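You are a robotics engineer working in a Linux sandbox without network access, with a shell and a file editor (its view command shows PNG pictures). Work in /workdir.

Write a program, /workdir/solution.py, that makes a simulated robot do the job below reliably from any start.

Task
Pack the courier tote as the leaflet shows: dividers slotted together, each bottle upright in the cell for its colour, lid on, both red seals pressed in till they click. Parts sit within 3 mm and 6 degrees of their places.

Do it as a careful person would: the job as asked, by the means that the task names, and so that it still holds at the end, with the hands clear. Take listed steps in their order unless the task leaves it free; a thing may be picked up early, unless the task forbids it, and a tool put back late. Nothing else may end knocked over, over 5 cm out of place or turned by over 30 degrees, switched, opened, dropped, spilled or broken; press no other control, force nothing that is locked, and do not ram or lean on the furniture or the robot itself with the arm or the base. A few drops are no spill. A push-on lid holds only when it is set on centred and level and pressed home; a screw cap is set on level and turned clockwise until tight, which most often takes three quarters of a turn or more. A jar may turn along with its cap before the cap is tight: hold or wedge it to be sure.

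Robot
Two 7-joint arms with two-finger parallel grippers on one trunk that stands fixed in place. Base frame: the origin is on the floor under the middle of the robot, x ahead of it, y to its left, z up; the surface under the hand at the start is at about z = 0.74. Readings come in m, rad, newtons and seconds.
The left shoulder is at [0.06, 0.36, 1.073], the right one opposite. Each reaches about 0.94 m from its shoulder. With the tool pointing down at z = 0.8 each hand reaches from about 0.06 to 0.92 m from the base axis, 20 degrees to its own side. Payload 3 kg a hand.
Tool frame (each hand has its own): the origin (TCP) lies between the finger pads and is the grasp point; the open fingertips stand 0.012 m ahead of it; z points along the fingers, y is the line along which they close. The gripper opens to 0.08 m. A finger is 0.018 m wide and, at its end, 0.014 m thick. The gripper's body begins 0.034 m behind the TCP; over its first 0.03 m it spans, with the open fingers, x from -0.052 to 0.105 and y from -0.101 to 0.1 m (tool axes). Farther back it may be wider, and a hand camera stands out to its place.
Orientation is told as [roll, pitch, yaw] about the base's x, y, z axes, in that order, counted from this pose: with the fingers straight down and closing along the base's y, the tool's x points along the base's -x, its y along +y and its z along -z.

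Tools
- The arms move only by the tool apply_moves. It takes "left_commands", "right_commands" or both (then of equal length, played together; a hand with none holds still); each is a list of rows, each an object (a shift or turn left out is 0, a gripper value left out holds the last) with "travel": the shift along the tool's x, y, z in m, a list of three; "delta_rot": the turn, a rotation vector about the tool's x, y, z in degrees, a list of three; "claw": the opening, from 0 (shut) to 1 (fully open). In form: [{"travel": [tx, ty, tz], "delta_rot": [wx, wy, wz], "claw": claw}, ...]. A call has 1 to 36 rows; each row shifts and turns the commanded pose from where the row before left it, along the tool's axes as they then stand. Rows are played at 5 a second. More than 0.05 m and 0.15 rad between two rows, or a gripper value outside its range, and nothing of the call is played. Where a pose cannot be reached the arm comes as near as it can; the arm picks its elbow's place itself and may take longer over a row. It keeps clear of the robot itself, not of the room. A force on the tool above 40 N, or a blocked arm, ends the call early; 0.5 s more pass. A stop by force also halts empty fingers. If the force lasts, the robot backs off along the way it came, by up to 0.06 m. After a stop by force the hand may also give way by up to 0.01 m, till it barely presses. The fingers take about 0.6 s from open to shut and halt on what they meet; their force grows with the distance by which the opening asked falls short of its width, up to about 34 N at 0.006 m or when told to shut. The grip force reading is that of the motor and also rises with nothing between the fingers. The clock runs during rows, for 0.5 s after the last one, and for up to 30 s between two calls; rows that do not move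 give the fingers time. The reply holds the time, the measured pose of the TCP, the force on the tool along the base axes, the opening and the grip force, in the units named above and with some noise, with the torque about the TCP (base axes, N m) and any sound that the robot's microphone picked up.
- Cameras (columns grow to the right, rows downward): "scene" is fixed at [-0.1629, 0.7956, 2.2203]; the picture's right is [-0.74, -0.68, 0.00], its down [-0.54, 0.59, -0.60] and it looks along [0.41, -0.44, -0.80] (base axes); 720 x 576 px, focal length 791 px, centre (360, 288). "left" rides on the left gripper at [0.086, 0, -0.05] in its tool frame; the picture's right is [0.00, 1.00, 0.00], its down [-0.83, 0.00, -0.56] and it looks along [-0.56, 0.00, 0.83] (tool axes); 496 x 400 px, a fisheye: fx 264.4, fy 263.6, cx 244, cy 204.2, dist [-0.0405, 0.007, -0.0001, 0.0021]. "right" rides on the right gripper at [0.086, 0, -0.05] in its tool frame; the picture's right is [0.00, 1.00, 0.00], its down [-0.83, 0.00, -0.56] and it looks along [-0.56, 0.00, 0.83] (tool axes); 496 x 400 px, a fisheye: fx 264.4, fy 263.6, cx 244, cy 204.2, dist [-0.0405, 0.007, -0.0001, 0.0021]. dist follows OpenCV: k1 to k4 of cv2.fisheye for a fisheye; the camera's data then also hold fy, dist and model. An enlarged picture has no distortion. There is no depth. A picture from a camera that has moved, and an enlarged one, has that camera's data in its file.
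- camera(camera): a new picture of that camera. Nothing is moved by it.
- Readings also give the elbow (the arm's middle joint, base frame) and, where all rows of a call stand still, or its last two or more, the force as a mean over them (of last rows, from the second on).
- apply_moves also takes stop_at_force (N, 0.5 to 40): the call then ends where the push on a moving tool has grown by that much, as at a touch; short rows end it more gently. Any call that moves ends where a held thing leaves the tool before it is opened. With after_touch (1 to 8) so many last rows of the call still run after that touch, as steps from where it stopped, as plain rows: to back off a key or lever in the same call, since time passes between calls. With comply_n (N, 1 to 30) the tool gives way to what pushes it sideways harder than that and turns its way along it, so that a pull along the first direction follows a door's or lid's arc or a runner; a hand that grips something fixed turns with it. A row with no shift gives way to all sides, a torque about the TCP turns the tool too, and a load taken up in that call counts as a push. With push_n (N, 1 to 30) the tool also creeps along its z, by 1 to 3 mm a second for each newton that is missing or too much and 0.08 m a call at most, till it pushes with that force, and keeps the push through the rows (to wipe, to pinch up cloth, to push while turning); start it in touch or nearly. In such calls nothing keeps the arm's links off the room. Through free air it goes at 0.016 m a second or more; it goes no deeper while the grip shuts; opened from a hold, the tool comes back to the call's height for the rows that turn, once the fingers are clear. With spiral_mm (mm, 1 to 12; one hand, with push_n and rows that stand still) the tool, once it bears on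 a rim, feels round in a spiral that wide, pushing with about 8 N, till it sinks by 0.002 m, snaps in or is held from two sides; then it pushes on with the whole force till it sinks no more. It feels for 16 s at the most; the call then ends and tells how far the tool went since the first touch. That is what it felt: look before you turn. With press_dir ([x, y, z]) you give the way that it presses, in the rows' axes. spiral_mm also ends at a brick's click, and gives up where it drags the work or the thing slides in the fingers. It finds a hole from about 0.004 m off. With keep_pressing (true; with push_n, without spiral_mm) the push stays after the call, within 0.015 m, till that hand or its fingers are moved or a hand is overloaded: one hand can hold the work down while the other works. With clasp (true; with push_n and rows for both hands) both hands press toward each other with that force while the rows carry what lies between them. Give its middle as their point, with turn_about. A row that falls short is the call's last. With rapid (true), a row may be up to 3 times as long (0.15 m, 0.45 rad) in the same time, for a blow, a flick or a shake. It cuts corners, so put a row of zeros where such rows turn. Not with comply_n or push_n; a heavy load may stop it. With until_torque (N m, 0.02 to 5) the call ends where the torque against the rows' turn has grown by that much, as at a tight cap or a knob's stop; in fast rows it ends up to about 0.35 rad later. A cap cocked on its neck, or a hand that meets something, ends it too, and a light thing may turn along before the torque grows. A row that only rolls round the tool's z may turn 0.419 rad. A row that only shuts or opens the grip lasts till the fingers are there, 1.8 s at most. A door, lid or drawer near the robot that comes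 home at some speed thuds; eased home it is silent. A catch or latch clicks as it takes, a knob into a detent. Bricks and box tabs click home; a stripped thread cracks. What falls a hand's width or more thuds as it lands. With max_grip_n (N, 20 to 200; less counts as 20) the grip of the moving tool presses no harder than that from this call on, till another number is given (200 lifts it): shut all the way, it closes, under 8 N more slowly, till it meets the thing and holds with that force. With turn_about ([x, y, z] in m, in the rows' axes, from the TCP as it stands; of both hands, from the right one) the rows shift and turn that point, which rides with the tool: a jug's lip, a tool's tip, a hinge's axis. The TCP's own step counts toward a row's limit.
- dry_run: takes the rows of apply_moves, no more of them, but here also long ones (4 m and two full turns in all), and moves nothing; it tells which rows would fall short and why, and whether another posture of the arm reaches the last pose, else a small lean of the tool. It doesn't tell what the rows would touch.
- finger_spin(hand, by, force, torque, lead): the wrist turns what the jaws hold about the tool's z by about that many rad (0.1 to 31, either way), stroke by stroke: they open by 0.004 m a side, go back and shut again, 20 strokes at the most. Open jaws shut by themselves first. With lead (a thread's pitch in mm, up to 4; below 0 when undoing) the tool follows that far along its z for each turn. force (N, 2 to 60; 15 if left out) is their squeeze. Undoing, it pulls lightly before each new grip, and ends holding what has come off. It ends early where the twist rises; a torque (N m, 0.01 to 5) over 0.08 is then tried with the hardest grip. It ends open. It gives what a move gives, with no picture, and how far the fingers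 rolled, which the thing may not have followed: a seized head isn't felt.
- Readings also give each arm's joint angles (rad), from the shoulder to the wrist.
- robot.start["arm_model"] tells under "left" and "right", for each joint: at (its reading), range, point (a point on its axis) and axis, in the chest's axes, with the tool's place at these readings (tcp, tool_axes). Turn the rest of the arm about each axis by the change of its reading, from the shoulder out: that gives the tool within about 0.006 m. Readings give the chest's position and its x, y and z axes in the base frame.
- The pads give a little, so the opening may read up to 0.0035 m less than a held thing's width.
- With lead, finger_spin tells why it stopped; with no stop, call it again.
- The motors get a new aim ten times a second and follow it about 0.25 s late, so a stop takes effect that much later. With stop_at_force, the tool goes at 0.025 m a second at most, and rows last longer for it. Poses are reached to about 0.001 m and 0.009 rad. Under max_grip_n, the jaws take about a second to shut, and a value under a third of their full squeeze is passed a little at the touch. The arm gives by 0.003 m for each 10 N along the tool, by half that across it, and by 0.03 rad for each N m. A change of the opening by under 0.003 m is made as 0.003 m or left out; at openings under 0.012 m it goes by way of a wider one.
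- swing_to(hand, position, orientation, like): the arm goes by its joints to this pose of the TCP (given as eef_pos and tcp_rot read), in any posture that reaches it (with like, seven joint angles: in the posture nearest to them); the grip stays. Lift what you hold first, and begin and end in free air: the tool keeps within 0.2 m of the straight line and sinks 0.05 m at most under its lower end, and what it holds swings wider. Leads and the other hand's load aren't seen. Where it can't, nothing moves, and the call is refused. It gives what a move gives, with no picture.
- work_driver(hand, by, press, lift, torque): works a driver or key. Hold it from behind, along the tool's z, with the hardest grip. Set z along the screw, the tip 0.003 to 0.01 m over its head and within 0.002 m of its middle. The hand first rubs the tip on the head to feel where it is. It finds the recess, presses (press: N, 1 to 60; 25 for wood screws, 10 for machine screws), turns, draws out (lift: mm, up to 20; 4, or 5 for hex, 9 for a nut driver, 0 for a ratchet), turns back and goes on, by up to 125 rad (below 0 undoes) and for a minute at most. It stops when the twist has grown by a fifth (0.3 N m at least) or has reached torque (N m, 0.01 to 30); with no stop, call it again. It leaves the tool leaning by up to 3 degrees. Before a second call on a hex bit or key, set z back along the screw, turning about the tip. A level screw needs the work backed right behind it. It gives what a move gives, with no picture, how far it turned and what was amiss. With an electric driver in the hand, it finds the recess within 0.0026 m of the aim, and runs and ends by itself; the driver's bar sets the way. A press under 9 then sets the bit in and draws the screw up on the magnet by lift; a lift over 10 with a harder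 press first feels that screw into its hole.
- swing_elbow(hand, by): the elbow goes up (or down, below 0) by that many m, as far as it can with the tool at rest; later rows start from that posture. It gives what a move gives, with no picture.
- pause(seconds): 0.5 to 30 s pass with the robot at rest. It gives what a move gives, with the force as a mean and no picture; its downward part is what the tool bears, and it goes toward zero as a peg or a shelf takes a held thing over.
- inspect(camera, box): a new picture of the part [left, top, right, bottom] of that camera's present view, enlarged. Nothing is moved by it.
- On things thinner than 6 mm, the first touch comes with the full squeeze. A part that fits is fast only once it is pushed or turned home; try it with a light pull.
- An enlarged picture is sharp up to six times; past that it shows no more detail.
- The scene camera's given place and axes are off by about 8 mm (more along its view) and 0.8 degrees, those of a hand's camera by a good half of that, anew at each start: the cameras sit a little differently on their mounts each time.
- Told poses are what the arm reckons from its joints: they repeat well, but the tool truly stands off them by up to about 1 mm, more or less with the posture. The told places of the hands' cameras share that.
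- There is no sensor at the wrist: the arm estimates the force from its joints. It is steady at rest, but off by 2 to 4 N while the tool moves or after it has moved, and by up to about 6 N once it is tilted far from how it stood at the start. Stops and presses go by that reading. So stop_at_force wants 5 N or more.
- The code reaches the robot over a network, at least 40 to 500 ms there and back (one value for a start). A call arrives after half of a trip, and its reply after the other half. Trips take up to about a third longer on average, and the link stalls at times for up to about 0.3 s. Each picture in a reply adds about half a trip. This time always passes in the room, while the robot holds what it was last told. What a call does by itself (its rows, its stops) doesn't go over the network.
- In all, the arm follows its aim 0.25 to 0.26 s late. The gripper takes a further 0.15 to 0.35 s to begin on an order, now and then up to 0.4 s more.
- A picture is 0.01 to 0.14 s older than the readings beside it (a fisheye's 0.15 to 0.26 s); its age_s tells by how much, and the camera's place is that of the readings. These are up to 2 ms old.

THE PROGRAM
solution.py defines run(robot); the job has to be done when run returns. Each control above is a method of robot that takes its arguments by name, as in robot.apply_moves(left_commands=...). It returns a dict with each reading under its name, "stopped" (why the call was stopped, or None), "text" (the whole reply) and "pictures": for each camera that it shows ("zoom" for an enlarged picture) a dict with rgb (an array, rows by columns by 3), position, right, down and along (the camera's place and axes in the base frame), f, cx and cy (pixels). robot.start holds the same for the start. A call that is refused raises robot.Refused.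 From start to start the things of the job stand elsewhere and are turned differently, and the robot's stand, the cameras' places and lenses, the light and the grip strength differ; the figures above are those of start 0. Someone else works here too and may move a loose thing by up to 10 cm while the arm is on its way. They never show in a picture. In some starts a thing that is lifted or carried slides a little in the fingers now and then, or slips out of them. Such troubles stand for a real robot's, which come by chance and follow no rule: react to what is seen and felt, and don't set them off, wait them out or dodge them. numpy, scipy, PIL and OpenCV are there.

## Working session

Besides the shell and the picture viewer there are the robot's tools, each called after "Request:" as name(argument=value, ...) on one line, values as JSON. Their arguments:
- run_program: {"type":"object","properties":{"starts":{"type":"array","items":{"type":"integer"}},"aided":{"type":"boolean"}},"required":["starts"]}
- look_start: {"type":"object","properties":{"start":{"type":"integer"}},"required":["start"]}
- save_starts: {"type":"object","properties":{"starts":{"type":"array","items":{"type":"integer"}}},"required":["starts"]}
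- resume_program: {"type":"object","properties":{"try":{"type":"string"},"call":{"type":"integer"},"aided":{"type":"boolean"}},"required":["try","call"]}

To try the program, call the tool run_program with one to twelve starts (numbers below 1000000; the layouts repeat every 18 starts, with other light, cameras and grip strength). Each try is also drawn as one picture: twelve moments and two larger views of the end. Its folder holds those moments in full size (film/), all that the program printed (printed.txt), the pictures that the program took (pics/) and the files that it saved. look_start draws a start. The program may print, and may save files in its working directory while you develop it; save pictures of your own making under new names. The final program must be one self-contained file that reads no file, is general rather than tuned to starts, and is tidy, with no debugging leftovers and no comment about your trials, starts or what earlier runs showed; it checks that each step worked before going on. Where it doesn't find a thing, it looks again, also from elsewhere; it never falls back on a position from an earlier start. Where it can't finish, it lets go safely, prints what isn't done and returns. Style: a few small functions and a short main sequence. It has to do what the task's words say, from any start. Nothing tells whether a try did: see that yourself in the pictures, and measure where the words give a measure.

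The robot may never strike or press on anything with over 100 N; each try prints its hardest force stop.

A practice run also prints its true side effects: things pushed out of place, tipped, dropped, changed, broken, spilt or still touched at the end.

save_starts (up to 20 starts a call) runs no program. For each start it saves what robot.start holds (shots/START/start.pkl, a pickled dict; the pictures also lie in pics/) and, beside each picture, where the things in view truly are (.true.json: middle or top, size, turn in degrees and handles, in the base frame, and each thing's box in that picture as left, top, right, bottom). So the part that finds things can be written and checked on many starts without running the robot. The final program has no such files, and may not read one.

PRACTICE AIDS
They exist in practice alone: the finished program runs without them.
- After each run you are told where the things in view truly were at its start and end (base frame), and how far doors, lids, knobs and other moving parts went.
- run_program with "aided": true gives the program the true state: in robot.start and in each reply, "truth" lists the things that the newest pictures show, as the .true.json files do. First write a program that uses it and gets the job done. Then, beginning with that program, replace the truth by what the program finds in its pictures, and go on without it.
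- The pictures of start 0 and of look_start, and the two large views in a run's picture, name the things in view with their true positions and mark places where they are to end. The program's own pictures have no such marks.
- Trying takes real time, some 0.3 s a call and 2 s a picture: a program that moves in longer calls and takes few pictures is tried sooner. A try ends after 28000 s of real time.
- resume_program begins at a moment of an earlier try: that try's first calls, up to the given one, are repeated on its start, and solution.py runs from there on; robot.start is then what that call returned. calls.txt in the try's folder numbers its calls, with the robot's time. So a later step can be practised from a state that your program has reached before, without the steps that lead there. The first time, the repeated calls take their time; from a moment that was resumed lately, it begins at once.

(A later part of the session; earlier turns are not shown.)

```bash
cd /workdir && cat src/b_vision.py
```

```text
# ------------------------------------------------------------------ pictures

# log(R/G) and log(B/G) of each colour, counted from those of the table's wood
TINTS = [("wood", 0, 0), ("grey", -0.17, 0.3), ("grey", -0.33, 0.45), ("blue", -0.7, 1.0), ("blue", -0.22, 0.64),
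         ("red", 0.85, 0.15), ("green", -0.9, -0.22), ("orange", 0.38, -0.58), ("purple", 0.23, 1.08),
         ("purple", 0.1, 0.76), ("pink", 0.3, 0.53)]
SHEEN = {"orange": "wood", "red": "pink"}       # what a colour may look like where it mirrors the light


def hand_pieces(opening):
    """The hand as boxes in the tool frame: fingers first, then body, camera and wrist."""
    gap = opening / MM / 2
    fingers = [box(x, (side * (gap + a), side * (gap + b)), z) for side in (1, -1)
               for x, (a, b), z in [((-9, 9), (0, 14.5), (-8, 12)), ((-10, 10), (8, 20), (-14, -8)),
                                    ((-10.5, 10.5), (11, 26), (-36, -14))]]
    return fingers + [box((-23, 23), (-103, 103), (-70, -34)), box((-30, 30), (-105, 105), (-125, -70)),
                      box((-53, -23), (-50, 50), (-85, -44)), box((-45, 45), (-45, 90), (-200, -110)),
                      box((30, 112), (-15, 15), (-100, -47))]


class View:
    """A hand camera's picture, with its colours sorted and its lens model."""

    def __init__(self, picture, arm):
        self.lens, self.arm = picture, arm
        self.told = np.eye(4)
        axes = np.array([picture["right"], picture["down"], picture["along"]]).T
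        self.told[:3, :3], self.told[:3, 3] = Rotation.from_matrix(axes).as_matrix(), picture["position"]
        self.tool = arm.tool()
        rgb = picture["rgb"].astype(np.float32)
        self.linear = (rgb / 255) ** 2.2
        soft = cv2.GaussianBlur(rgb, (0, 0), 0.8) + 4
        self.tint = np.log(soft[..., [0, 2]] / soft[..., 1:2])
        self.level = soft.max(2)
        self.hidden = np.zeros(self.level.shape, np.uint8)
        self.hide(self.tool, hand_pieces(arm.opening())[:6])
        if arm.wood is None:
            arm.wood = np.median(self.tint[self._woodlike()], axis=0)
        self.kind = np.argmin([((self.tint - arm.wood - np.float32(t[1:])) ** 2).sum(2) for t in TINTS], axis=0)

    def _woodlike(self):
        red, blue = self.tint[..., 0], self.tint[..., 1]
        return (red > 0) & (red < 0.45) & (blue < -0.13) & (blue > -0.75) & (self.level > 40)

    def _tinted(self, colour):
        return np.array([tint[0] == colour for tint in TINTS])[self.kind]

    def hide(self, pose, pieces):
        """Marks what lies behind those pieces as not to be seen."""
        for piece in pieces:
            hull = cv2.convexHull(np.int32(np.clip(self.project(apply(pose, piece)), -9000, 9000)))
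            cv2.fillConvexPoly(self.hidden, hull, 1)
        self.masks = {}

    def local(self, points, mount=None):
        camera = self.told @ nudge(self.arm.mount if mount is None else mount)
        return (points - camera[:3, 3]) @ camera[:3, :3]

    def project(self, points, mount=None):
        local, lens = self.local(points, mount), self.lens
        if "dist" in lens:
            radius = np.hypot(local[..., 0], local[..., 1]) + 1e-9
            angle = np.arctan2(radius, local[..., 2])
            scale = angle * np.polyval([*lens["dist"][::-1], 1], np.minimum(angle, 1.4) ** 2) / radius
        else:
            scale = 1 / np.maximum(local[..., 2], 1e-3)
        focal = [lens["f"], lens.get("fy", lens["f"])]
        return local[..., :2] * scale[..., None] * focal + [lens["cx"] - 0.5, lens["cy"] - 0.5]

    def mask(self, colour):
        """1 where the picture has that colour, 0 where it has another, NaN where the hand hides it."""
        how, _, plain = colour.rpartition(" ")
        if how == "glossy":
            return np.maximum(self.mask(plain), self.mask(SHEEN.get(plain, plain)))
        if how == "lit":
            level = self.level * self.mask("glossy " + plain)
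            brightest = cv2.dilate(np.nan_to_num(level), np.ones((int(self.lens["f"] / 20) | 1,) * 2))
            return np.clip((level / (brightest + 1) - 0.74) / 0.14, 0, 1)
        if colour not in self.masks:
            wood = self.level[self._tinted("wood")]
            level = self.level / (np.median(wood) if wood.size > 2000 else 120)
            shade = {"light": level > 0.5, "dark": level < 1.0, "blue": level < 0.5}.get(colour, False)
            found = self._tinted(colour) | self._tinted("grey") & shade
            self.masks[colour] = np.where(self.hidden, np.nan, found).astype(np.float32)
        return self.masks[colour]

    def sample(self, image, points):
        u, v = np.moveaxis(np.float32(self.project(points)), -1, 0)
        return cv2.remap(image, u, v, cv2.INTER_LINEAR, borderValue=np.nan)


# ------------------------------------------------------------------ fitting outlines

def outline(view, thing):
    """Points along the thing's silhouette (its own frame), their pixels and outward normals."""
    flats = [view.local(apply(thing.pose, piece)) for piece in [*thing.shape.pieces, *thing.shape.screens]]
    flats = [np.float32(1000 * p[:, :2] / np.maximum(p[:, 2:], 5 * MM)) for p in flats]
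    hulls = [cv2.convexHull(flat, returnPoints=False)[:, 0] for flat in flats]
    points, tangents = [], []
    for k, (piece, hull) in enumerate(zip(thing.shape.pieces, hulls)):
        others = [flats[j][hulls[j]] for j in range(len(hulls)) if j != k]
        loop = piece[np.r_[hull, hull[0]]]
        lengths = np.linalg.norm(np.diff(view.project(apply(thing.pose, loop)), axis=0), axis=1)
        count, path = int(np.clip(lengths.sum() / 5, 32, 300)), np.r_[0, lengths.cumsum()]
        marks = np.interp((np.arange(count) + 0.5) / count * path[-1], path, range(len(loop)))
        edges = np.minimum(marks.astype(int), len(hull) - 1)
        sides = np.diff(loop, axis=0)[edges]
        along = loop[edges] + (marks - edges)[:, None] * sides
        for point, side, (x, y, z) in zip(along, sides, view.local(apply(thing.pose, along))):
            if z > 5 * MM and all(cv2.pointPolygonTest(other, (1000 * x / z, 1000 * y / z), True)
                                  < -2000 / view.lens["f"] for other in others):
                points.append(point)
                tangents.append(side)
    points, tangents = np.reshape(points, (-1, 3)), np.reshape(tangents, (-1, 3))
    pixels = view.project(apply(thing.pose, points))
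    step = view.project(apply(thing.pose, points + 1e-3 * tangents)) - pixels
    step /= np.linalg.norm(step, axis=1, keepdims=True) + 1e-12
    return points, pixels, np.c_[step[:, 1], -step[:, 0]]


def profiles(image, pixels, normals, offsets, **how):
    at = pixels[:, None] + offsets[..., None] * normals[:, None]
    return map_coordinates(image, [at[..., 1], at[..., 0]], order=1, **how)


def find_edges(view, mask, pixels, normals, reach):
    """How far along each normal the colour ends, to a fraction of a pixel, and where it does."""
    offsets = np.arange(-reach - 3, reach + 3.1, 0.5)
    inside = profiles(mask, pixels, normals, offsets[None], cval=np.nan)
    drop = np.nan_to_num(correlate1d(inside, np.r_[np.ones(4), 0, 0, 0, -np.ones(4)] / 4))[:, 6:-6]
    offsets = offsets[6:-6]
    best = (correlate1d(drop, [0.25, 0.5, 0.25]) - 0.25 * np.abs(offsets) / reach).argmax(1)
    shift, window = offsets[best], np.arange(-3, 3.1, 0.25)
    for _ in range(2):
        colour = np.stack([profiles(view.linear[..., c], pixels, normals, shift[:, None] + window,
                                    mode="nearest") for c in range(3)], axis=-1)
        outer = colour[:, -3:].mean(1, keepdims=True)
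        contrast = colour[:, :3].mean(1, keepdims=True) - outer
        share = ((colour - outer) * contrast).sum(2) / ((contrast ** 2).sum(2) + 1e-12)
        shift = shift + np.clip(4.25 * (np.clip(share[:, 4:-4], -0.2, 1.2).mean(1) - 0.5), -1.5, 1.5)
    return shift, drop[np.arange(len(best)), best] > 0.65


def match_edges(view, thing, reach):
    """Pairs the outline with the picture's edges, up to reach (m) away; tells what share of it fits."""
    points, pixels, normals = outline(view, thing)
    mask = view.mask(thing.shape.colour)
    scale = view.lens["f"] / max(np.linalg.norm(view.local(thing.middle)), 0.05)
    shift, found = find_edges(view, mask, pixels, normals, np.clip(round(reach * scale), 2, 60))
    close = found & (np.abs(shift) < max(1.3, 0.47 * reach * scale))
    shown = np.isfinite(profiles(mask, pixels, normals, np.array([[-3, 3]]), cval=np.nan)).all(1)
    targets = pixels + shift[:, None] * normals
    return ((view, points[found], targets[found], normals[found]),
            close.sum() / max(shown.sum(), 0.6 * len(points), 1))


SURE = 0.5                      # share of its outline from which a thing counts as seen
MOUNT_ERROR = np.array([5 * MM] * 3 + [0.008] * 3)


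def fit(thing, views, reach=10 * MM, calibrate=False):
    """Moves the thing until its outline lies on the edges in the views.

    With calibrate, the place of the views' camera on its hand is found as well.
    """
    about = frame(thing.middle)
    start, arm = np.linalg.inv(about) @ thing.pose, views[0].arm
    spread = np.r_[thing.spread, MOUNT_ERROR * calibrate]
    if thing.shape.symmetry == 0:
        spread[5] = 0
    free = spread > 0
    value = np.r_[np.zeros(6), arm.mount][free] / spread[free]

    def unpack(value):
        full = np.zeros(12)
        full[free] = value * spread[free]
        return about @ nudge(full[:6]) @ start, full[6:] if calibrate else None

    def misses(value, matches):
        pose, mount = unpack(value)
        return np.concatenate([((view.project(apply(pose, points), mount) - targets) * normals).sum(1)
                               for view, points, targets, normals in matches] + [0.5 * value])

    for share, softness in ((1, 4.0), (0.6, 2.0), (0.3, 1.0), (0.12, 0.5)):
        matches = [match_edges(view, thing, reach * share)[0] for view in views]
        value = least_squares(misses, value, args=(matches,), loss="cauchy", f_scale=softness,
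                              max_nfev=30).x
        thing.pose, mount = unpack(value)
        if calibrate:
            arm.mount = mount
    thing.seen = np.mean(sorted(match_edges(view, thing, 1.5 * MM)[1] for view in views)[-2:])
    return thing


# ------------------------------------------------------------------ finding things

def template(shape, yaw):
    """Weights that reward the shape's colour inside its plan and punish it just outside."""
    pose = frame(yaw=yaw) @ shape.rest
    plan = [apply(pose, shape.pieces[k])[:, :2] / shape.grid for k in shape.plan or range(len(shape.pieces))]
    half = int(np.abs(np.vstack(plan)).max()) + 6
    inside = np.zeros((2 * half + 1,) * 2, np.uint8)
    for points in plan:
        cv2.fillConvexPoly(inside, cv2.convexHull(np.int32((points + half) * 16)), 1, shift=4)
    ring = cv2.dilate(inside, np.ones((9, 9))) - cv2.dilate(inside, np.ones((3, 3)))
    return np.float32(inside / inside.sum() - ring / ring.sum())


def plan_of(view, shape, lift=0):
    """A grid over the table, and where on it the view shows the shape's colour at the shape's heights."""
    x, y = np.meshgrid(*[np.arange(low, high, shape.grid) for low, high in WORK_AREA])
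    mask = view.mask(shape.colour)
    layers = [view.sample(mask, np.dstack([x, y, np.full(x.shape, TABLE + (lift + h) * MM)]))
              for h in shape.heights]
    return x, y, np.nan_to_num(np.min(layers, axis=0))


def spots(view, shape):
    """The places of all patches of the shape's colour."""
    x, y, plan = plan_of(view, shape)
    count, labels = cv2.connectedComponents(np.uint8(plan > 0.5))
    return [np.array([x[labels == k].mean(), y[labels == k].mean(), TABLE + shape.heights[0] * MM])
            for k in range(1, count) if (labels == k).sum() > 8]


def guesses(view, shape, count, lift):
    """Rough poses at which the view shows the shape's plan in its colour, best first."""
    x, y, plan = plan_of(view, shape, lift)
    left, top, width, height = cv2.boundingRect(np.uint8(plan > 0.5))
    x, y, plan = (grid[max(top - 9, 0):top + height + 9, max(left - 9, 0):left + width + 9] for grid in (x, y, plan))
    yaws = np.arange(0, shape.symmetry or 1, 4 if shape.grid > 3 * MM else 15)
    scores = np.array([cv2.filter2D(plan, -1, template(shape, yaw), borderType=cv2.BORDER_CONSTANT)
                       for yaw in yaws])
    best, apart = scores.max(0), np.ptp(np.vstack(shape.pieces), axis=0)[:2].max() * 0.6
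    for _ in range(count):
        cell = np.unravel_index(best.argmax(), best.shape)
        if best[cell] < 0.3:
            return
        at = (x[cell], y[cell], TABLE + lift * MM)
        yield Thing(shape, frame(at, yaws[scores[:, cell[0], cell[1]].argmax()]) @ shape.rest)
        best[np.hypot(x - at[0], y - at[1]) < max(apart, 0.02)] = 0


def distinct(things, apart):
    kept = []
    for thing in sorted(things, key=lambda t: -t.seen):
        if all(np.linalg.norm((thing.middle - other.middle)[:2]) > apart for other in kept):
            kept.append(thing)
    return kept


def votes(views, colour, points):
    """For each point, the share of the views that show the colour there."""
    shown = np.array([view.sample(view.mask(colour), points[:, None])[:, 0] for view in views])
    return np.nansum(shown, axis=0) / np.maximum(np.isfinite(shown).sum(0), 2)


def coloured(thing, views):
    """Where an outline alone may mislead: whether the views also agree on the colours inside it."""
    shape = thing.shape
    cores, labels = ([apply(thing.pose, piece.mean(0)) for piece in pieces] for pieces in (shape.pieces, shape.screens))
    if shape in FALLEN.values() and votes(views, shape.colour, labels + mm(0, 0, 15))[0] > 0.2:
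        return False
    vague = thing.spread is ASKEW or shape in CAPS.values()
    return not vague or votes(views, shape.colour, np.array(cores)).mean() > 0.45


def detect(views, shape, count=1, lift=0, spread=ON_TABLE):
    """The things of that shape, about lift mm over the table, whose outline the views confirm; best seen first."""
    found = [fit(replace(guess, spread=spread), [view]) for view in views
             for guess in guesses(view, shape, count + 1, lift)]
    found = [fit(thing, views, 4 * MM) for thing in distinct(found, 0.015)[:count + 3]]
    return distinct([thing for thing in found if thing.seen > SURE and coloured(thing, views)], 0.03)[:count]


def tumbled(views, colour, space):
    """The bottle of that colour, if any, that reaches into the space (a cloud of points) at any slant."""
    blob = space[votes(views, colour, space) > 0.85]
    if len(blob) < 5:
        return []
    tries = [Thing(FALLEN[colour], frame(blob.mean(0), yaw, -tilt) @ frame(mm(0, 0, -58)), spread=ASKEW)
             for yaw in range(0, 360, 45) for tilt in (40, 80)]
    best = max((fit(fit(guess, views, 16 * MM), views, 5 * MM) for guess in tries),
               key=lambda thing: sum(match_edges(view, thing, 1.5 * MM)[1] for view in views))
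    axis = best.pose[:3, 2]
    tilt = np.degrees(np.arccos(axis[2]))
    best.shape, best.pose = (BOTTLES if tilt < 40 else FALLEN)[colour], frame(best.at, heading(-axis), -tilt)
    return [best] if best.seen > 0.65 and best.top > space[:, 2].min() else []


# ------------------------------------------------------------------ finding a fallen divider

WAYS = 12                       # directions into which edges are sorted


def nearness(view, things):
    """For each pixel of an enlarged view, the inverse depth at which it meets the table or one of those things."""
    camera, lens = view.told @ nudge(view.arm.mount), view.lens
    v, u = np.indices(view.level.shape) + 0.5
    rays = np.dstack([(u - lens["cx"]) / lens["f"], (v - lens["cy"]) / lens["f"], np.ones(u.shape)])
    near = rays @ camera[2, :3] / (TABLE - camera[2, 3])
    for thing in things:
        local = np.linalg.inv(thing.pose) @ camera
        for piece in thing.shape.solid or thing.shape.pieces:
            ends = [(corner - local[:3, 3]) / (rays @ local[:3, :3].T) for corner in (piece.min(0), piece.max(0))]
            enter, leave = np.minimum(*ends).max(2), np.maximum(*ends).min(2)
            near = np.maximum(near, (enter < leave) / enter)
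    return np.float32(near)


def faint_edges(view):
    """For each direction, how clearly (0 to 1) a straight edge runs through each pixel."""
    u, v = np.meshgrid(*[np.arange(-14, 15.0)] * 2)
    steps = []
    for angle in np.arange(WAYS) * np.pi / WAYS:
        along, across = u * np.cos(angle) + v * np.sin(angle), v * np.cos(angle) - u * np.sin(angle)
        step = cv2.filter2D(np.float32(view.lens["rgb"]), -1, across * np.exp(-along ** 2 / 72 - across ** 2 / 3))
        steps.append(cv2.morphologyEx(np.linalg.norm(step, axis=2), cv2.MORPH_TOPHAT, np.ones((7, 7))))
    steps = np.array(steps)
    edges = np.clip(steps / np.median(steps) / 3.5 - 1, 0, 1)
    edges *= steps > 0.75 * cv2.dilate(steps.max(0), np.ones((3, 3)))
    return np.maximum(edges, 0.7 * np.maximum(np.roll(edges, 1, 0), np.roll(edges, -1, 0)))


class Evidence:
    """What an enlarged view says for or against a divider, which has the table's colour."""

    def __init__(self, view, known):
        self.view, self.near, self.layers = view, nearness(view, known), {}
        wood = cv2.dilate(np.nan_to_num(view.mask("wood")), np.ones((5, 5)))
        unlike = self.near > nearness(view, [thing for thing in known if thing.shape.colour == "wood"])
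        explained = cv2.dilate(np.abs(cv2.Laplacian(1 / self.near, -1)), np.ones((5, 5))) > 3 * MM
        self.face = wood * (1 + 0.4 * cv2.erode(np.float32(unlike), np.ones((9, 9)))) - 1
        self.edges = np.minimum(faint_edges(view) * wood, 1 - 0.75 * np.float32(explained)) - 0.2
        self.near[view.hidden > 0] = self.near[[0, -1]] = self.near[:, [0, -1]] = 1 / MM

    def blurred(self, blur):
        """The maps of the edges and, last, of the face, made to allow for a miss by that much (m)."""
        if blur not in self.layers:
            size = blur * self.view.lens["f"] * np.median(self.near)
            layers = [cv2.dilate(edges, np.ones((int(size) | 1,) * 2)) for edges in self.edges] + [self.face]
            self.layers = {blur: np.array([cv2.GaussianBlur(layer, (0, 0), size / 2) for layer in layers])}
        return self.layers[blur]

    def weigh(self, poses, lines, blur):
        """For each pose, the evidence along the lines, and how many of them are in sight."""
        normal, sight = poses[:, :3, 1], self.view.told[:3, 3] - poses[:, :3, 3]
        facing = (normal * sight).sum(1, keepdims=True) / np.linalg.norm(sight, axis=1, keepdims=True)
        face = poses[:, :3, 3] + 1.5 * MM * np.sign(facing) * normal
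        ends = np.einsum("nij,lej->enli", poses[:, :3, :3], lines, optimize=True) + face[:, None]
        first, last = np.concatenate([self.view.project(ends) + 0.5, 1 / self.view.local(ends)[..., 2:]], axis=3)
        layer = np.int32(np.round(np.angle((last - first) @ [1, 1j, 0]) * WAYS / np.pi)) % WAYS
        layer[:, -2:] = WAYS
        u, v, near = np.moveaxis(first + np.multiply.outer(np.linspace(0.1, 0.9, 5), last - first), 3, 0)
        pixel = np.int32(v).clip(0, self.near.shape[0] - 1), np.int32(u).clip(0, self.near.shape[1] - 1)
        weight = np.minimum(0.25 + 3 * np.abs(facing), 1) * (1 / near < 1 / self.near[pixel] + 3 * MM + blur)
        return (weight * self.blurred(blur)[(layer, *pixel)]).mean(0).sum(1), weight.mean(0)[:, :-2].sum(1)


def rate(poses, shape, clues, blur):
    """How well a divider, with its middle at each of those poses, fits the views."""
    (left, _, _), (right, _, top) = shape.pieces[0].min(0), shape.pieces[0].max(0)
    corners = np.array([(left, 0, 0), (right, 0, 0), (right, 0, top), (left, 0, top)])
    inside = [[(left, 0, share * top), (0.8 * right, 0, share * top)] for share in (0.2, 0.8)]
    lines = np.array([corners[[k, k - 1]] for k in range(4)] + shape.slits + inside) - corners.mean(0)
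    total, shown = np.sum([clue.weigh(poses, lines, blur) for clue in clues], axis=0)
    return total / (shown + 5 * len(clues)) - (poses[:, 2, 3] < TABLE + np.abs(poses[:, 2, :3] * lines[0, 0]).sum(1))


def scatter(shape, around, reach, random, count=10000):
    """Poses by chance for the middle of a divider that has come to rest within reach of a point."""
    angles = random.uniform(-180, 180, (count, 3))
    angles[:, 1] = random.normal(0, 20, count) * (random.random(count) < 0.6) + 90 * (random.random(count) < 0.1)
    angles[::4, 0] = 90 * random.integers(0, 4, count // 4)
    poses = nudge(np.c_[around + random.uniform(-reach, reach, (count, 3)),
                        Rotation.from_euler("xyz", angles, degrees=True).as_rotvec()])
    lifts = random.choice(mm(1, 1, 1, 6, 12, 20, 20, 40, 55, 65, 72, 80, RIM), count)
    poses[:, 2, 3] = TABLE + lifts + np.abs(poses[:, 2, :3]) @ np.ptp(shape.pieces[0], axis=0) / 2
    return poses


def likeliest(shape, clues, around, reach):
    """The divider that fits the views best: many guesses, of which ever fewer are bettered ever more finely."""
    random = np.random.default_rng(len(clues))
    poses = np.vstack([scatter(shape, around, reach, random) for _ in range(int(4000 * reach ** 2))])
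    for blur, keep, rounds in ((9 * MM, 6000, 30), (5 * MM, 2000, 30), (2.5 * MM, 400, 200), (1.2 * MM, 60, 400)):
        scores = np.concatenate([rate(poses[k:k + 5000], shape, clues, blur) for k in range(0, len(poses), 5000)])
        order = np.argsort(-scores)[:keep]
        poses, scores = poses[order], scores[order]
        for k in range(rounds):
            steps = random.normal(size=(keep, 6)) * random.uniform(0.1, 1, (keep, 1)) * [1, 1, 1, 35, 20, 20]
            tries = poses @ nudge(blur * steps) @ frame(roll=180 * (k % 5 == 4))
            rated = rate(tries, shape, clues, blur)
            poses[rated > scores], scores = tries[rated > scores], np.maximum(rated, scores)
    return Thing(shape, poses[scores.argmax()] @ frame(mm(0, 0, -DIVIDER_HEIGHT / 2)), scores.max(), ASKEW)
```

```bash
cd /workdir && cat src/c_arm.py src/d_bench.py
```

```text
# ------------------------------------------------------------------ the arms

class Trouble(Exception):
    """A step did not go as planned."""


@dataclass
class Pose:
    """Where a TCP is. At yaw 0 the camera is on the robot's side; a positive pitch raises it."""
    at: np.ndarray
    yaw: float = 0.0
    pitch: float = 0.0
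    roll: float = 0.0

    @staticmethod
    def of(tool):
        roll, pitch, yaw = Rotation.from_matrix((tool @ DOWN)[:3, :3]).as_euler("xyz", degrees=True)
        return Pose(tool[:3, 3].copy(), yaw, pitch, roll)

    def tool(self):
        return frame(self.at, self.yaw, self.pitch, self.roll) @ DOWN

    def up(self, by):
        return Pose(self.at + np.array([0, 0, by]), self.yaw, self.pitch, self.roll)

    def at_least(self, height):
        return self.up(max(0.0, height - self.at[2]))

    def numbers(self):
        return np.r_[self.at, self.yaw, self.pitch, self.roll]


def rows_through(poses, step, turn=8.0):
    """Rows that lead along straight lines from the first pose through the others."""
    rows, last = [], poses[0].tool()
    for a, b in zip(poses, poses[1:]):
        change = b.numbers() - a.numbers()
        count = np.ceil(max(np.linalg.norm(change[:3]) / step, np.linalg.norm(change[3:]) / turn))
        for share in np.arange(1, count + 1) / max(count, 1):
            numbers = a.numbers() + share * change
            tool = Pose(numbers[:3], *numbers[3:]).tool()
            delta, last = np.linalg.inv(last) @ tool, tool
            rows.append({"travel": delta[:3, 3].tolist(),
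                         "delta_rot": Rotation.from_matrix(delta[:3, :3]).as_rotvec(degrees=True).tolist()})
    return rows


def via_cruise(start, goal):
    return [start.at_least(CRUISE), goal.at_least(CRUISE), goal]


class Arm:
    CAMERA = mm(86, 0, -50)
    UPPER_ARM, FOREARM, STRETCH, YAW_RANGE = 0.327, 0.393, (0.22, 0.714), 148

    def __init__(self, robot, name):
        self.robot, self.name, self.reading = robot, name, robot.start
        self.side = 1 if name == "left" else -1
        self.shoulder = np.add(robot.start["arm_model"][name]["point"][0], robot.start["chest position"])
        self.mount, self.wood = np.zeros(6), None
        self.other, self.parked, self.still = None, False, True

    def read(self, what):
        return self.reading[f"{self.name}_{what}"]

    def opening(self):
        return self.read("gripper_width")

    def pose(self):
        roll, pitch, yaw = np.degrees(self.read("tcp_rot"))
        return self.unwound(Pose(np.array(self.read("eef_pos")), yaw, pitch, roll))

    def tool(self):
        return self.pose().tool()

    def wrist(self, pose):
        """The wrist's centre at that pose, the two ends of its housing and a point of the forearm."""
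        along = pose.tool()[:3, 2]
        flange = pose.at - 0.207 * along
        inward = np.cross(along, np.cross(self.shoulder - flange, along))
        inward /= np.linalg.norm(inward)
        centre, across = flange + 0.088 * inward, 0.075 * np.cross(along, inward)
        return np.array([centre, centre + across, centre - across, centre + 0.12 * (self.shoulder - centre)])

    def stretch(self, pose):
        return np.linalg.norm(self.wrist(pose)[0] - self.shoulder)

    def bend(self, pose):
        """The sine of the angle by which the hand is bent down from the forearm's line, with the elbow up."""
        span = self.wrist(pose)[0] - self.shoulder
        length = np.linalg.norm(span)
        corner = (length ** 2 + self.FOREARM ** 2 - self.UPPER_ARM ** 2) / (2 * length * self.FOREARM)
        slope = np.degrees(np.arccos(min(corner, 1.0)) - np.arcsin(span[2] / length)) + 12
        return -pose.tool()[:3, 2] @ frame(yaw=heading(span), pitch=slope)[:3, 2]

    def middle_yaw(self, at):
        """The yaw at which the last joint is half way between its stops."""
        return heading(at - self.shoulder) - 45 * self.side

    def unwound(self, pose):
        middle = self.middle_yaw(pose.at)
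        return Pose(pose.at, middle + wrap(pose.yaw - middle), pose.pitch, pose.roll)

    def reaches(self, pose):
        return (self.STRETCH[0] < self.stretch(pose) < self.STRETCH[1] and self.bend(pose) > -0.4
                and abs(pose.yaw - self.middle_yaw(pose.at)) < self.YAW_RANGE
                and np.linalg.norm((self.wrist(pose)[0] - self.other.shoulder)[:2]) > 0.25)

    def strain(self, pose):
        """Grows as the pose nears the bounds of what the arm can do."""
        stretch, twist = self.stretch(pose), abs(pose.yaw - self.middle_yaw(pose.at))
        return (max(0.0, stretch - 0.66, 0.36 - stretch) / 0.05 + max(0.0, twist - 60) / 200
                + max(0.0, 0.15 - self.bend(pose)) * 1.5)

    def wound_up(self):
        return (np.abs(self.read("joint angles")[0:5:2]) > (1.9, 1.9, 2.3)).any()

    def can_follow(self, poses):
        self.other.park()
        rows = rows_through([self.pose()] + poses, 0.4, 40)
        try:
            text = self.robot.dry_run(**{f"{self.name}_commands": rows or [{}]})["text"]
        except self.robot.Refused:
            return False
        return "would fall short" not in text

    def play(self, rows, **options):
        """Plays the rows; tells whether something stopped them."""
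        self.parked = self.still = False
        for first in range(0, len(rows), 36):
            self.reading = self.robot.apply_moves(**{f"{self.name}_commands": rows[first:first + 36]},
                                                  **options)
            if "left the tool" in (self.reading["stopped"] or ""):
                raise Trouble("the part slipped out of the fingers")
            if self.reading["stopped"]:
                return True
        return False

    def move(self, *poses, step=45 * MM, opening=None, **options):
        """Moves through the poses; tells whether something stopped it."""
        rows = rows_through([self.pose(), *poses], step) + [{}]
        if opening is not None:
            rows[0] = dict(rows[0], claw=min(1.0, opening / 0.08))
        return self.play(rows, **options)

    def feel(self, goal, force=7.0, step=5 * MM):
        """Moves toward the goal until it touches something; tells whether it did."""
        touched = self.move(goal, step=step, stop_at_force=force)
        if "out of reach" in self.reading["text"] and np.linalg.norm(self.pose().at - goal.at) > 2 * MM:
            raise Trouble(f"the {self.name} arm fell short")
        return touched

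    def swing(self, goal):
        """Goes to the goal by the joints, into a posture like the one that the arm began in."""
        self.parked = self.still = False
        self.reading = self.robot.swing_to(hand=self.name, position=goal.at.tolist(),
                                           orientation=np.radians([goal.roll, goal.pitch, wrap(goal.yaw)]).tolist(),
                                           like=self.robot.start[f"{self.name}_joint angles"])
        note('swung', self.name, self.read("joint angles"))

    def misses(self, goal):
        return np.linalg.norm(self.pose().at - goal.at) > 0.02

    def travel(self, goal):
        """Goes to the goal over everything that stands on the table; starts afresh if it falls short."""
        self.other.park()
        stopped = self.move(*via_cruise(self.pose(), goal))
        note('joints', self.name, np.round(self.read("joint angles"), 1).tolist())
        if not stopped and self.misses(goal):
            self.park()
            self.swing(goal.at_least(TABLE + 0.27))
            stopped = self.move(goal)
        if stopped or self.misses(goal):
            raise Trouble(f"the {self.name} arm did not get to its place")

    def park(self):
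        aside = Pose(np.array([0.40, 0.6 * self.side, TABLE + 0.3]))
        if not self.parked and not self.move(*via_cruise(self.pose(), aside)) and self.wound_up():
            self.swing(aside)
        self.parked = True

    def grip(self, opening):
        self.play([{"claw": min(1.0, opening / 0.08)}])

    def look(self, points=None, margin=15 * MM):
        """A picture of everything, or an enlarged one of those points."""
        if not self.still:
            self.reading, self.still = self.robot.pause(seconds=0.6), True
        if points is None:
            return View(self.robot.camera(camera=self.name)["pictures"][self.name], self)
        local = apply(np.linalg.inv(self.tool() @ frame(self.CAMERA, 90) @ frame(roll=-34.2)), points)
        radius = np.hypot(local[:, 0], local[:, 1]) + 1e-9
        lens = self.robot.start["pictures"][self.name]
        pixels = local[:, :2] * (0.98 * lens["f"] * np.arctan2(radius, local[:, 2]) / radius)[:, None]
        pad = lens["f"] * margin / np.linalg.norm(local, axis=1).min()
        size = np.array(lens["rgb"].shape[1::-1])
        low = np.clip(pixels.min(0) + [lens["cx"], lens["cy"]] - pad, 0, size - 40)
        high = np.clip(pixels.max(0) + [lens["cx"], lens["cy"]] + pad, low + 40, size)
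        reply = self.robot.inspect(camera=self.name, box=[*map(float, low), *map(float, high)])
        return View(reply["pictures"]["zoom"], self)

    def viewpoint(self, target, yaw, height, pitch=0.0, off_axis=10):
        """A pose from which the camera, that high over the target, sees it so many degrees above its axis."""
        leans = sorted(range(-40, 41, 5), key=lambda lean: abs(lean - pitch))
        for way, lean in product(yaw + np.array([0, 30, -30, 60, -60, 90, -90]), leans):
            ahead = height * np.tan(np.radians(34 - off_axis - lean))
            camera = apply(frame(target, way), [-ahead, 0, height])
            pose = self.unwound(Pose(camera - apply(frame(yaw=way, pitch=lean) @ DOWN, self.CAMERA), way, lean))
            if self.reaches(pose) and 0.26 < self.stretch(pose) < 0.69 and self.bend(pose) > 0.1:
                return pose
        return None

# ------------------------------------------------------------------ what stands where

SURVEY = {"right": [(0.52, -0.3), (0.78, -0.3), (0.52, -0.02)], "left": [(0.52, 0.3), (0.78, 0.34), (0.76, 0.06)]}
AROUND_TOTE = mm((0, 70, 0), (140, 0, 0), (0, -70, 0), (-140, 0, 0))
OVER_TOTE = mm(*product(range(-130, 131, 5), range(-70, 71, 5), range(RIM - 2, 160, 5)))
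MAP_STEP = 4 * MM
MAP_X, MAP_Y = np.meshgrid(*[np.arange(low, high, MAP_STEP) for low, high in WORK_AREA])


@lru_cache
def hand_points(opening):
    """Points on the hand's skin (tool frame), and the margin that each stands for."""
    points, margins = [], []
    for k, piece in enumerate(hand_pieces(opening)):
        low, high, step = piece.min(0), piece.max(0), (4 if k < 6 else 9) * MM
        cloud = np.array(list(product(*[np.linspace(a, b, int((b - a) / step) + 2) for a, b in zip(low, high)])))
        points.append(cloud[(np.isclose(cloud, low) | np.isclose(cloud, high)).any(1)])
        margins.append(np.full(len(points[-1]), 0 if k < 6 else 3 * MM))
    return np.vstack(points), np.concatenate(margins)


def columns(thing):
    """Each solid piece of the thing as its top and the half-planes that bound its plan."""
    for piece in thing.shape.solid or thing.shape.pieces:
        points = apply(thing.pose, piece)
        yield points[:, 2].max(), ConvexHull(points[:, :2]).equations


def gaps(thing, points):
    """How far those points lie outside the thing's plan."""
    return np.min([(points[:, :2] @ sides[:, :2].T + sides[:, 2]).max(1) for _, sides in columns(thing)], axis=0)


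def racked(rack, slot):
    shape = LONG_DIVIDER if slot == RACK_SLOTS[0] else SHORT_DIVIDER
    return Thing(shape, rack.pose @ frame(mm(slot, 0, RACK_FLOOR), 90))


class Bench:
    """What is known about the table and the parts on it."""

    def __init__(self, robot):
        self.left, self.right = self.arms = Arm(robot, "left"), Arm(robot, "right")
        self.left.other, self.right.other = self.right, self.left
        self.tote, self.loose, self.slots = None, [], list(RACK_SLOTS)
        self.seats = []             # the packed parts, posed in the tote's frame
        self.plan = None            # the plan that was chosen last
        self.held = None            # the plan for the part that is in a hand
        self.failures = []          # the arms and poses at which plans went wrong
        self.calibrated = self.surveyed = False
        self.back, self.room = np.full(len(MAP_Y), WORK_AREA[0][1]), None

    def of(self, *shapes):
        return [thing for thing in self.loose if thing.shape in shapes]

    def packed(self, *shapes):
        return [replace(part, pose=self.tote.pose @ part.pose) for part in self.seats
                if part.shape in shapes or not shapes]

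    def pack(self, shape, seat):
        self.seats.append(Thing(shape, seat))
        at = self.packed()[-1].at
        self.loose = [thing for thing in self.loose if np.linalg.norm(thing.at - at) > 0.02]

    def note_failure(self):
        plan, self.plan, self.surveyed = self.plan, None, False
        if plan and (plan is not self.held or plan.holds()):
            self.failures.append((plan.arm, plan.pose(plan.goal if plan is self.held else plan.start)))

    def failures_at(self, arm, pose):
        changes = [pose.numbers() - where.numbers() for who, where in self.failures if who is arm]
        return sum(np.linalg.norm(change[:3]) < 0.02 and np.linalg.norm(change[3:]) < 20 for change in changes)

    def arm_over(self, at):
        """The arm that is best placed to work straight down on that point, and its pose there."""
        options = [(arm, Pose(at, arm.middle_yaw(at) + 45 * arm.side)) for arm in self.arms]
        return min(options, key=lambda o: max(o[0].stretch(o[1]), 0.66) + 0.02 * o[0].parked)

    def survey(self, yaw):
        views, zooms = self.overview(yaw)
        self.find_tote(views)
        if not self.calibrated:
            self.calibrate(views)
        self.take_stock(views)
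        self.map_table(views)
        haunts = [(shape, lift) for lift in (0, RIM - LID_LIP + LID_TOP, 20) for shape in (SEAL, UPENDED)]
        self.search([[zoom] for zoom in zooms], 2, haunts, sure=0.7)
        self.surveyed = True

    def overview(self, yaw):
        """Views from over each part of the table, and enlarged ones of whatever might be a seal."""
        views, zooms, spotted = [], [], []
        for arm in self.arms[::-1]:
            poses = [arm.viewpoint(np.array([x, y, TABLE]), yaw * arm.side, 0.4, 10) for x, y in SURVEY[arm.name]]
            if self.seats:
                poses.append(arm.viewpoint(self.tote.at, yaw * arm.side, 0.36, 0, 26))
                poses += [arm.viewpoint(at, heading(self.tote.at - at) + yaw, 0.3, 15, 5)
                          for at in apply(self.tote.pose, AROUND_TOTE) if at[1] * arm.side > 0]
            for pose in filter(None, poses):
                arm.travel(pose)
                if arm.opening() < 0.07:
                    arm.grip(0.08)
                views.append(arm.look())
                zooms += [arm.look([spot], 35 * MM) for spot in self.red_spots(views[-1], spotted)]
        return views, zooms

    @staticmethod
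    def red_spots(view, spotted):
        """The view's red patches, each only as long as it hasn't been enlarged from two sides."""
        for spot in spots(view, SEAL):
            if np.linalg.norm(view.local(spot)) < 0.6 and sum(np.linalg.norm(spot - s) < 0.03 for s in spotted) < 2:
                spotted.append(spot)
                yield spot

    def find_tote(self, views):
        """Finds the tote, by its lid once that is on; its x axis points to the left at first and keeps its sense."""
        if not self.calibrated:
            found = [tote for view in views for tote in detect([view], TOTE, spread=(0.03, 0.03, 0.01, 0, 0, 0.3))]
        elif self.packed(LID):
            found = detect(views, LID, lift=RIM - LID_LIP)
        else:
            found = detect(views, TOTE) + [fit(replace(self.tote), views)]
        best = max(found, key=lambda thing: thing.seen, default=None)
        if best is None or best.seen < SURE:
            raise Trouble("the tote is not to be seen")
        former = self.tote.yaw if self.calibrated else 90
        self.tote = Thing(TOTE, frame([*best.at[:2], TABLE], former + wrap(2 * (best.yaw - former)) / 2))

    def calibrate(self, views):
        """Finds, by the tote, how each camera sits on its hand."""
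        top = self.tote.at + mm(0, 0, RIM)
        for arm in self.arms[::-1]:
            arm.mount, close = np.zeros(6), []
            for turn, height, pitch in ((100, 0.23, 0), (35, 0.3, 15), (-35, 0.2, 0), (-100, 0.25, 0), (0, 0.22, -20)):
                pose = arm.viewpoint(top, arm.middle_yaw(top) + turn * arm.side, height, pitch)
                if pose:
                    arm.travel(pose)
                    close.append(arm.look(self.tote.corners()))
            fit(self.tote, close, calibrate=True)
            fit(self.tote, close + [view for view in views if view.arm is arm], 4 * MM, calibrate=True)
            if min(match_edges(view, self.tote, 1.5 * MM)[1] for view in close) < SURE:
                raise Trouble("the views of the tote do not agree")
        self.calibrated = True

    def search(self, groups, count, level, askew=(), sure=SURE):
        """Lists the loose parts of a kind that there are so many of, from groups of views that are read together.

        Both level and askew tell how such a part may rest, as a shape and a height (mm), the likeliest first.
        """
        known, found = [thing for thing in self.packed() + self.loose if thing.shape.name == level[0][0].name], []
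        for haunts, spread in ((level, ON_TABLE), (askew, ASKEW)):
            for shape, lift in haunts:
                if len(found) + len(known) < count:
                    found += [thing for views in groups for thing in detect(views, shape, count, lift, spread)
                              if thing.seen > sure and self.possible(thing, found + known)]
                    found = distinct(found, 0.03)
        self.loose += found[:count - len(known)]

    def possible(self, thing, others):
        """Whether the thing is none of those others, nor a picture on a leaflet, nor inside the rack."""
        middle = thing.middle
        return (all(gaps(thing, other.middle[None])[0] > 8 * MM for other in others)
                and all(gaps(rack, middle[None])[0] > 0 or middle[2] > TABLE + 0.02 for rack in self.of(RACK))
                and middle[0] < np.interp(middle[1], MAP_Y[:, 0], self.back) + 0.02)

    def in_tote(self, thing):
        return (np.abs(apply(np.linalg.inv(self.tote.pose), thing.middle)[:2]) < mm(101, 51)).all()

    def take_stock(self, views):
        """Lists the larger parts that are still to be packed, also those that have fallen somewhere."""
        self.loose = []
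        self.search([views], 1, [(RACK, 0)])
        self.loose += [racked(rack, slot) for rack in self.of(RACK) for slot in self.slots]
        self.search([views], 1, [(LID, 0)], [(LID, lift) for lift in (10, 95, 50)])
        for colour, bottle in BOTTLES.items():
            space, packed = apply(self.tote.pose, OVER_TOTE), self.packed(bottle)
            if self.seats and len(packed) < 2:
                self.loose += tumbled(views, colour, space[gaps(packed[0], space) > -4 * MM] if packed else space)
            self.search([views], 2, [(bottle, 0), (FALLEN[colour], 0), (CAPS[colour], 0)],
                        [(FALLEN[colour], 15), (FALLEN[colour], 40), (bottle, 25)])
            for thing in self.of(bottle, CAPS[colour]):
                raised = thing.shape is bottle and fit(replace(thing, spread=UNTURNED), views, 6 * MM)
                if raised and raised.at[2] > TABLE + 7 * MM:
                    thing.pose = raised.pose
                else:
                    thing.shape, thing.at[2] = bottle, TABLE + FLOOR * MM * self.in_tote(thing)

    def map_table(self, views):
        """Maps the leaflets' foot line, and the distance to anything unknown."""
        table = np.dstack([MAP_X, MAP_Y, np.full(MAP_X.shape, TABLE)])
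        known = np.uint8(np.any([view.sample(view.mask("wood"), table) > 0.9 for view in views], axis=0))
        for thing in self.loose + [self.tote]:
            cells = (thing.corners()[:, :2] - [MAP_X[0, 0], MAP_Y[0, 0]]) / MAP_STEP
            plan = cv2.fillConvexPoly(np.zeros_like(known), cv2.convexHull(np.int32(cells)), 1)
            known |= cv2.dilate(plan, np.ones((5, 5)))
        hidden = cv2.blur(np.float32(known == 0), (26, 1), anchor=(0, 0)) > 0.9
        self.back = minimum_filter1d(np.where(hidden & (MAP_X > 0.7), MAP_X, WORK_AREA[0][1]).min(1), 9)
        self.room = cv2.distanceTransform(known, cv2.DIST_L2, 3) * MAP_STEP

    def room_at(self, points, without=None):
        """How far those points of the table are from anything that stands on it."""
        cells = (points[:, :2] - [MAP_X[0, 0], MAP_Y[0, 0]]) / MAP_STEP
        return np.min([map_coordinates(self.room, cells.T[::-1], order=0)]
                      + [gaps(thing, points) for thing in self.loose + [self.tote] if thing is not without], axis=0)

    def free_places(self):
        """Places on the table with nothing around them, the roomiest first."""
        x, y = MAP_X[::12, ::12].ravel(), MAP_Y[::12, ::12].ravel()
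        room = self.room_at(np.c_[x, y])
        rating = np.minimum(room, 0.15) - 0.25 * np.hypot(x - 0.55, y)
        return [np.array([x[k], y[k], TABLE]) for k in np.argsort(-rating) if room[k] > 0.06 and x[k] > 0.38]

    def clearance(self, arm, pose, hand, obstacles):
        """How far the hand at that pose, and on its way down to it, stays from everything."""
        points = np.vstack([apply(pose.tool(), hand[0]), arm.wrist(pose)])
        margins = np.r_[hand[1], [57 * MM] * 4]
        heights = points[:, 2] - margins
        if heights.min() < TABLE + 0.9 * MM:
            return -1.0
        leaning = np.interp(points[:, 1], MAP_Y[:, 0], self.back) + 0.6 * (heights - TABLE)
        least = (leaning - points[:, 0] - margins).min()
        for top, sides in obstacles:
            low = heights < top + 0.9 * MM
            if low.any():
                least = min(least, ((points[low, :2] @ sides[:, :2].T + sides[:, 2]).max(1) - margins[low]).min())
        return least


# ------------------------------------------------------------------ choosing a grasp

@dataclass(eq=False)
class Hold:
    """A way to hold a part: the tool in the part's frame, and the openings that go with it."""
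    tool: np.ndarray
    width: float
    spare: float                # added to the width on the way to the part
    slack: float                # added to it to let go
    cost: float = 0.0


@dataclass
class Plan:
    arm: Arm
    thing: Thing
    hold: Hold
    start: np.ndarray           # the part's pose, or one that looks the same
    goal: np.ndarray
    score: float
    guide: Thing = None         # what the part stands in, and is found by

    def pose(self, part):
        return self.arm.unwound(Pose.of(part @ self.hold.tool))

    def holds(self):
        return 0.6 * self.hold.width - MM < self.arm.opening() < self.hold.width + 4 * MM


def alike(pose, symmetry):
    return [pose @ frame(yaw=yaw) for yaw in range(0, 360, symmetry or 15)]


def standing(thing, pose):
    """The poses in which the thing would rest just as in that one."""
    return alike(pose, thing.shape.symmetry) if abs(pose[2, 2]) > 0.9 else [pose]


def best_pose(bench, arm, hold, parts, hand, obstacles, enough):
    """Of those poses of a part, the one at which the arm has most room and ease, with its score."""
    rated = []
    for part in parts:
        pose = arm.unwound(Pose.of(part @ hold.tool))
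        if arm.reaches(pose) and arm.reaches(pose.at_least(CRUISE)):
            room = bench.clearance(arm, pose, hand, obstacles)
            cost = arm.strain(pose) + bench.failures_at(arm, pose) ** 2
            if room > 0.15 * enough:
                rated.append((2 * np.sqrt(min(room / enough, 1.0)) + 10 * min(room, 0.02) - cost, part))
    return max(rated, key=lambda pair: pair[0], default=None)


def plans(bench, thing, holds, goals, enough=12 * MM):
    """The ways to bring the thing to one of the goals, best first."""
    others = [other for other in bench.loose + bench.packed() + [bench.tote] if other is not thing]
    obstacles = [column for other in others for column in columns(other)]
    starts = standing(thing, thing.pose)
    if thing.shape in FALLEN.values() and thing.spread is ASKEW:
        starts = [thing.pose @ frame(yaw=roll) for roll in (0, 10, -10, 20, -20)]
    found = []
    for hold in holds:
        hands = hand_points(hold.width + hold.spare), hand_points(hold.width + hold.slack)
        for arm in bench.arms:
            start = best_pose(bench, arm, hold, starts, hands[0], obstacles, max(enough, hold.spare - 2 * MM))
            goal = start and best_pose(bench, arm, hold, goals, hands[1], obstacles, enough)
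            if goal:
                score = start[0] + goal[0] - hold.cost - 0.3 * arm.parked
                found.append(Plan(arm, thing, hold, start[1], goal[1], score))
    return sorted(found, key=lambda plan: -plan.score)


def holding(at, yaw=0.0, pitch=0.0, shift=(0, 0, 0)):
    """The tool in a part's frame, turned about that point and then shifted along its own axes (mm)."""
    return Pose(mm(*at), yaw, pitch).tool() @ frame(mm(*shift))


def pinching(height, yaw, pitch):
    """The tool with its pads over a part's middle and their lowest corner that high (mm)."""
    half = 9 * (np.cos(np.radians(pitch)) + abs(np.sin(np.radians(pitch))))
    return holding((0, 0, height + half), yaw, pitch, (0, 0, -3))


DIVIDER_HOLDS = [Hold(holding((0, 0, DIVIDER_HEIGHT - 3)), 3 * MM, 18 * MM, 12 * MM)]
BOTTLE_HOLDS = [Hold(holding((0, 0, BOTTLE_HEIGHT - 6), 0, pitch, (off, 0, -8)), 22 * MM, 14 * MM, 2 * MM,
                     abs(pitch) / 20 + abs(off) / 15) for pitch in (0, -10, 10, -18, 20) for off in (0, -5, 5)]
CELL_HOLDS = [replace(hold, spare=4 * MM) for hold in BOTTLE_HOLDS] + [
    Hold(holding((0, 0, BOTTLE_HEIGHT - 6), yaw, 0, (off, 0, -8)), 22 * MM, 4 * MM, 2 * MM, 0.8)
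    for yaw in (0, 3, 6, 9, 12) for off in (-7, 7)]
FALLEN_HOLDS = [Hold(np.linalg.inv(FALLEN["pink"].rest) @ holding((-36, 0, 19), 180, pitch, (0, 0, -3)), 22 * MM,
                     spare * MM, 10 * MM, abs(pitch - 45) / 20 - spare / 30)
                for pitch in (35, 45, 55) for spare in (6, 14)]
FALLEN_LIFTS = [Hold(np.linalg.inv(FALLEN["pink"].rest) @ holding((middle, 0, 19), yaw + skew, pitch, (0, 0, -back)),
                     (width + abs(skew) / 2.5) * MM, spare * MM, 8 * MM,
                     (abs(pitch) + abs(skew) - spare + 4 * back - 12) / 30)
                for middle, width, back in ((0, 38, 3), (25, 38, 3), (-35, 22, 3), (-37, 22, 8)) for yaw in (0, 180)
                for pitch in (-20, 0, 20, 40) for skew, spare in ((0, 5), (0, 14), (-22, 6), (22, 6))]
LID_HOLDS = [Hold(pinching(LID_TOP + 2, yaw, pitch), width * MM, 10 * MM, 10 * MM, abs(pitch) / 25 + yaw / 200)
             for yaw, width in ((0, 14), (90, 70)) for pitch in (-12, -6, 0, 4, 8, 12, 18, 23, 27, 32)]
SEAL_HOLDS = [Hold(np.linalg.inv(SEAL.rest) @ pinching(1.5, 180, pitch), 16 * MM, 12 * MM, 10 * MM,
                   abs(pitch - 42) / 15) for pitch in (36, 42)]
UPENDED_LIFTS = [Hold(np.linalg.inv(UPENDED.rest) @ pinching(2.5, 0, pitch), 16 * MM, 12 * MM, 10 * MM)
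                 for pitch in (42, 20, 0, -18)]
SEAL_LIFTS = [Hold(np.linalg.inv(SEAL.rest) @ frame(mm(middle, 0, 0)) @ pinching(1.5, yaw + skew, pitch),
                   width * MM, 12 * MM, 10 * MM, abs(pitch) / 30 + abs(skew) / 30 + middle / 10)
              for yaws, middle, width, skews in (((0, 180), 0, 16, (0, -15, 15)), ((0, 180), 0, 22, (-30, 30, -45, 45)),
                                                 ((90, 270), 10, 36, (0, -15, 15)))
              for yaw in yaws for skew in skews for pitch in (-18, -9, 0, 15, 30, 42)]
```

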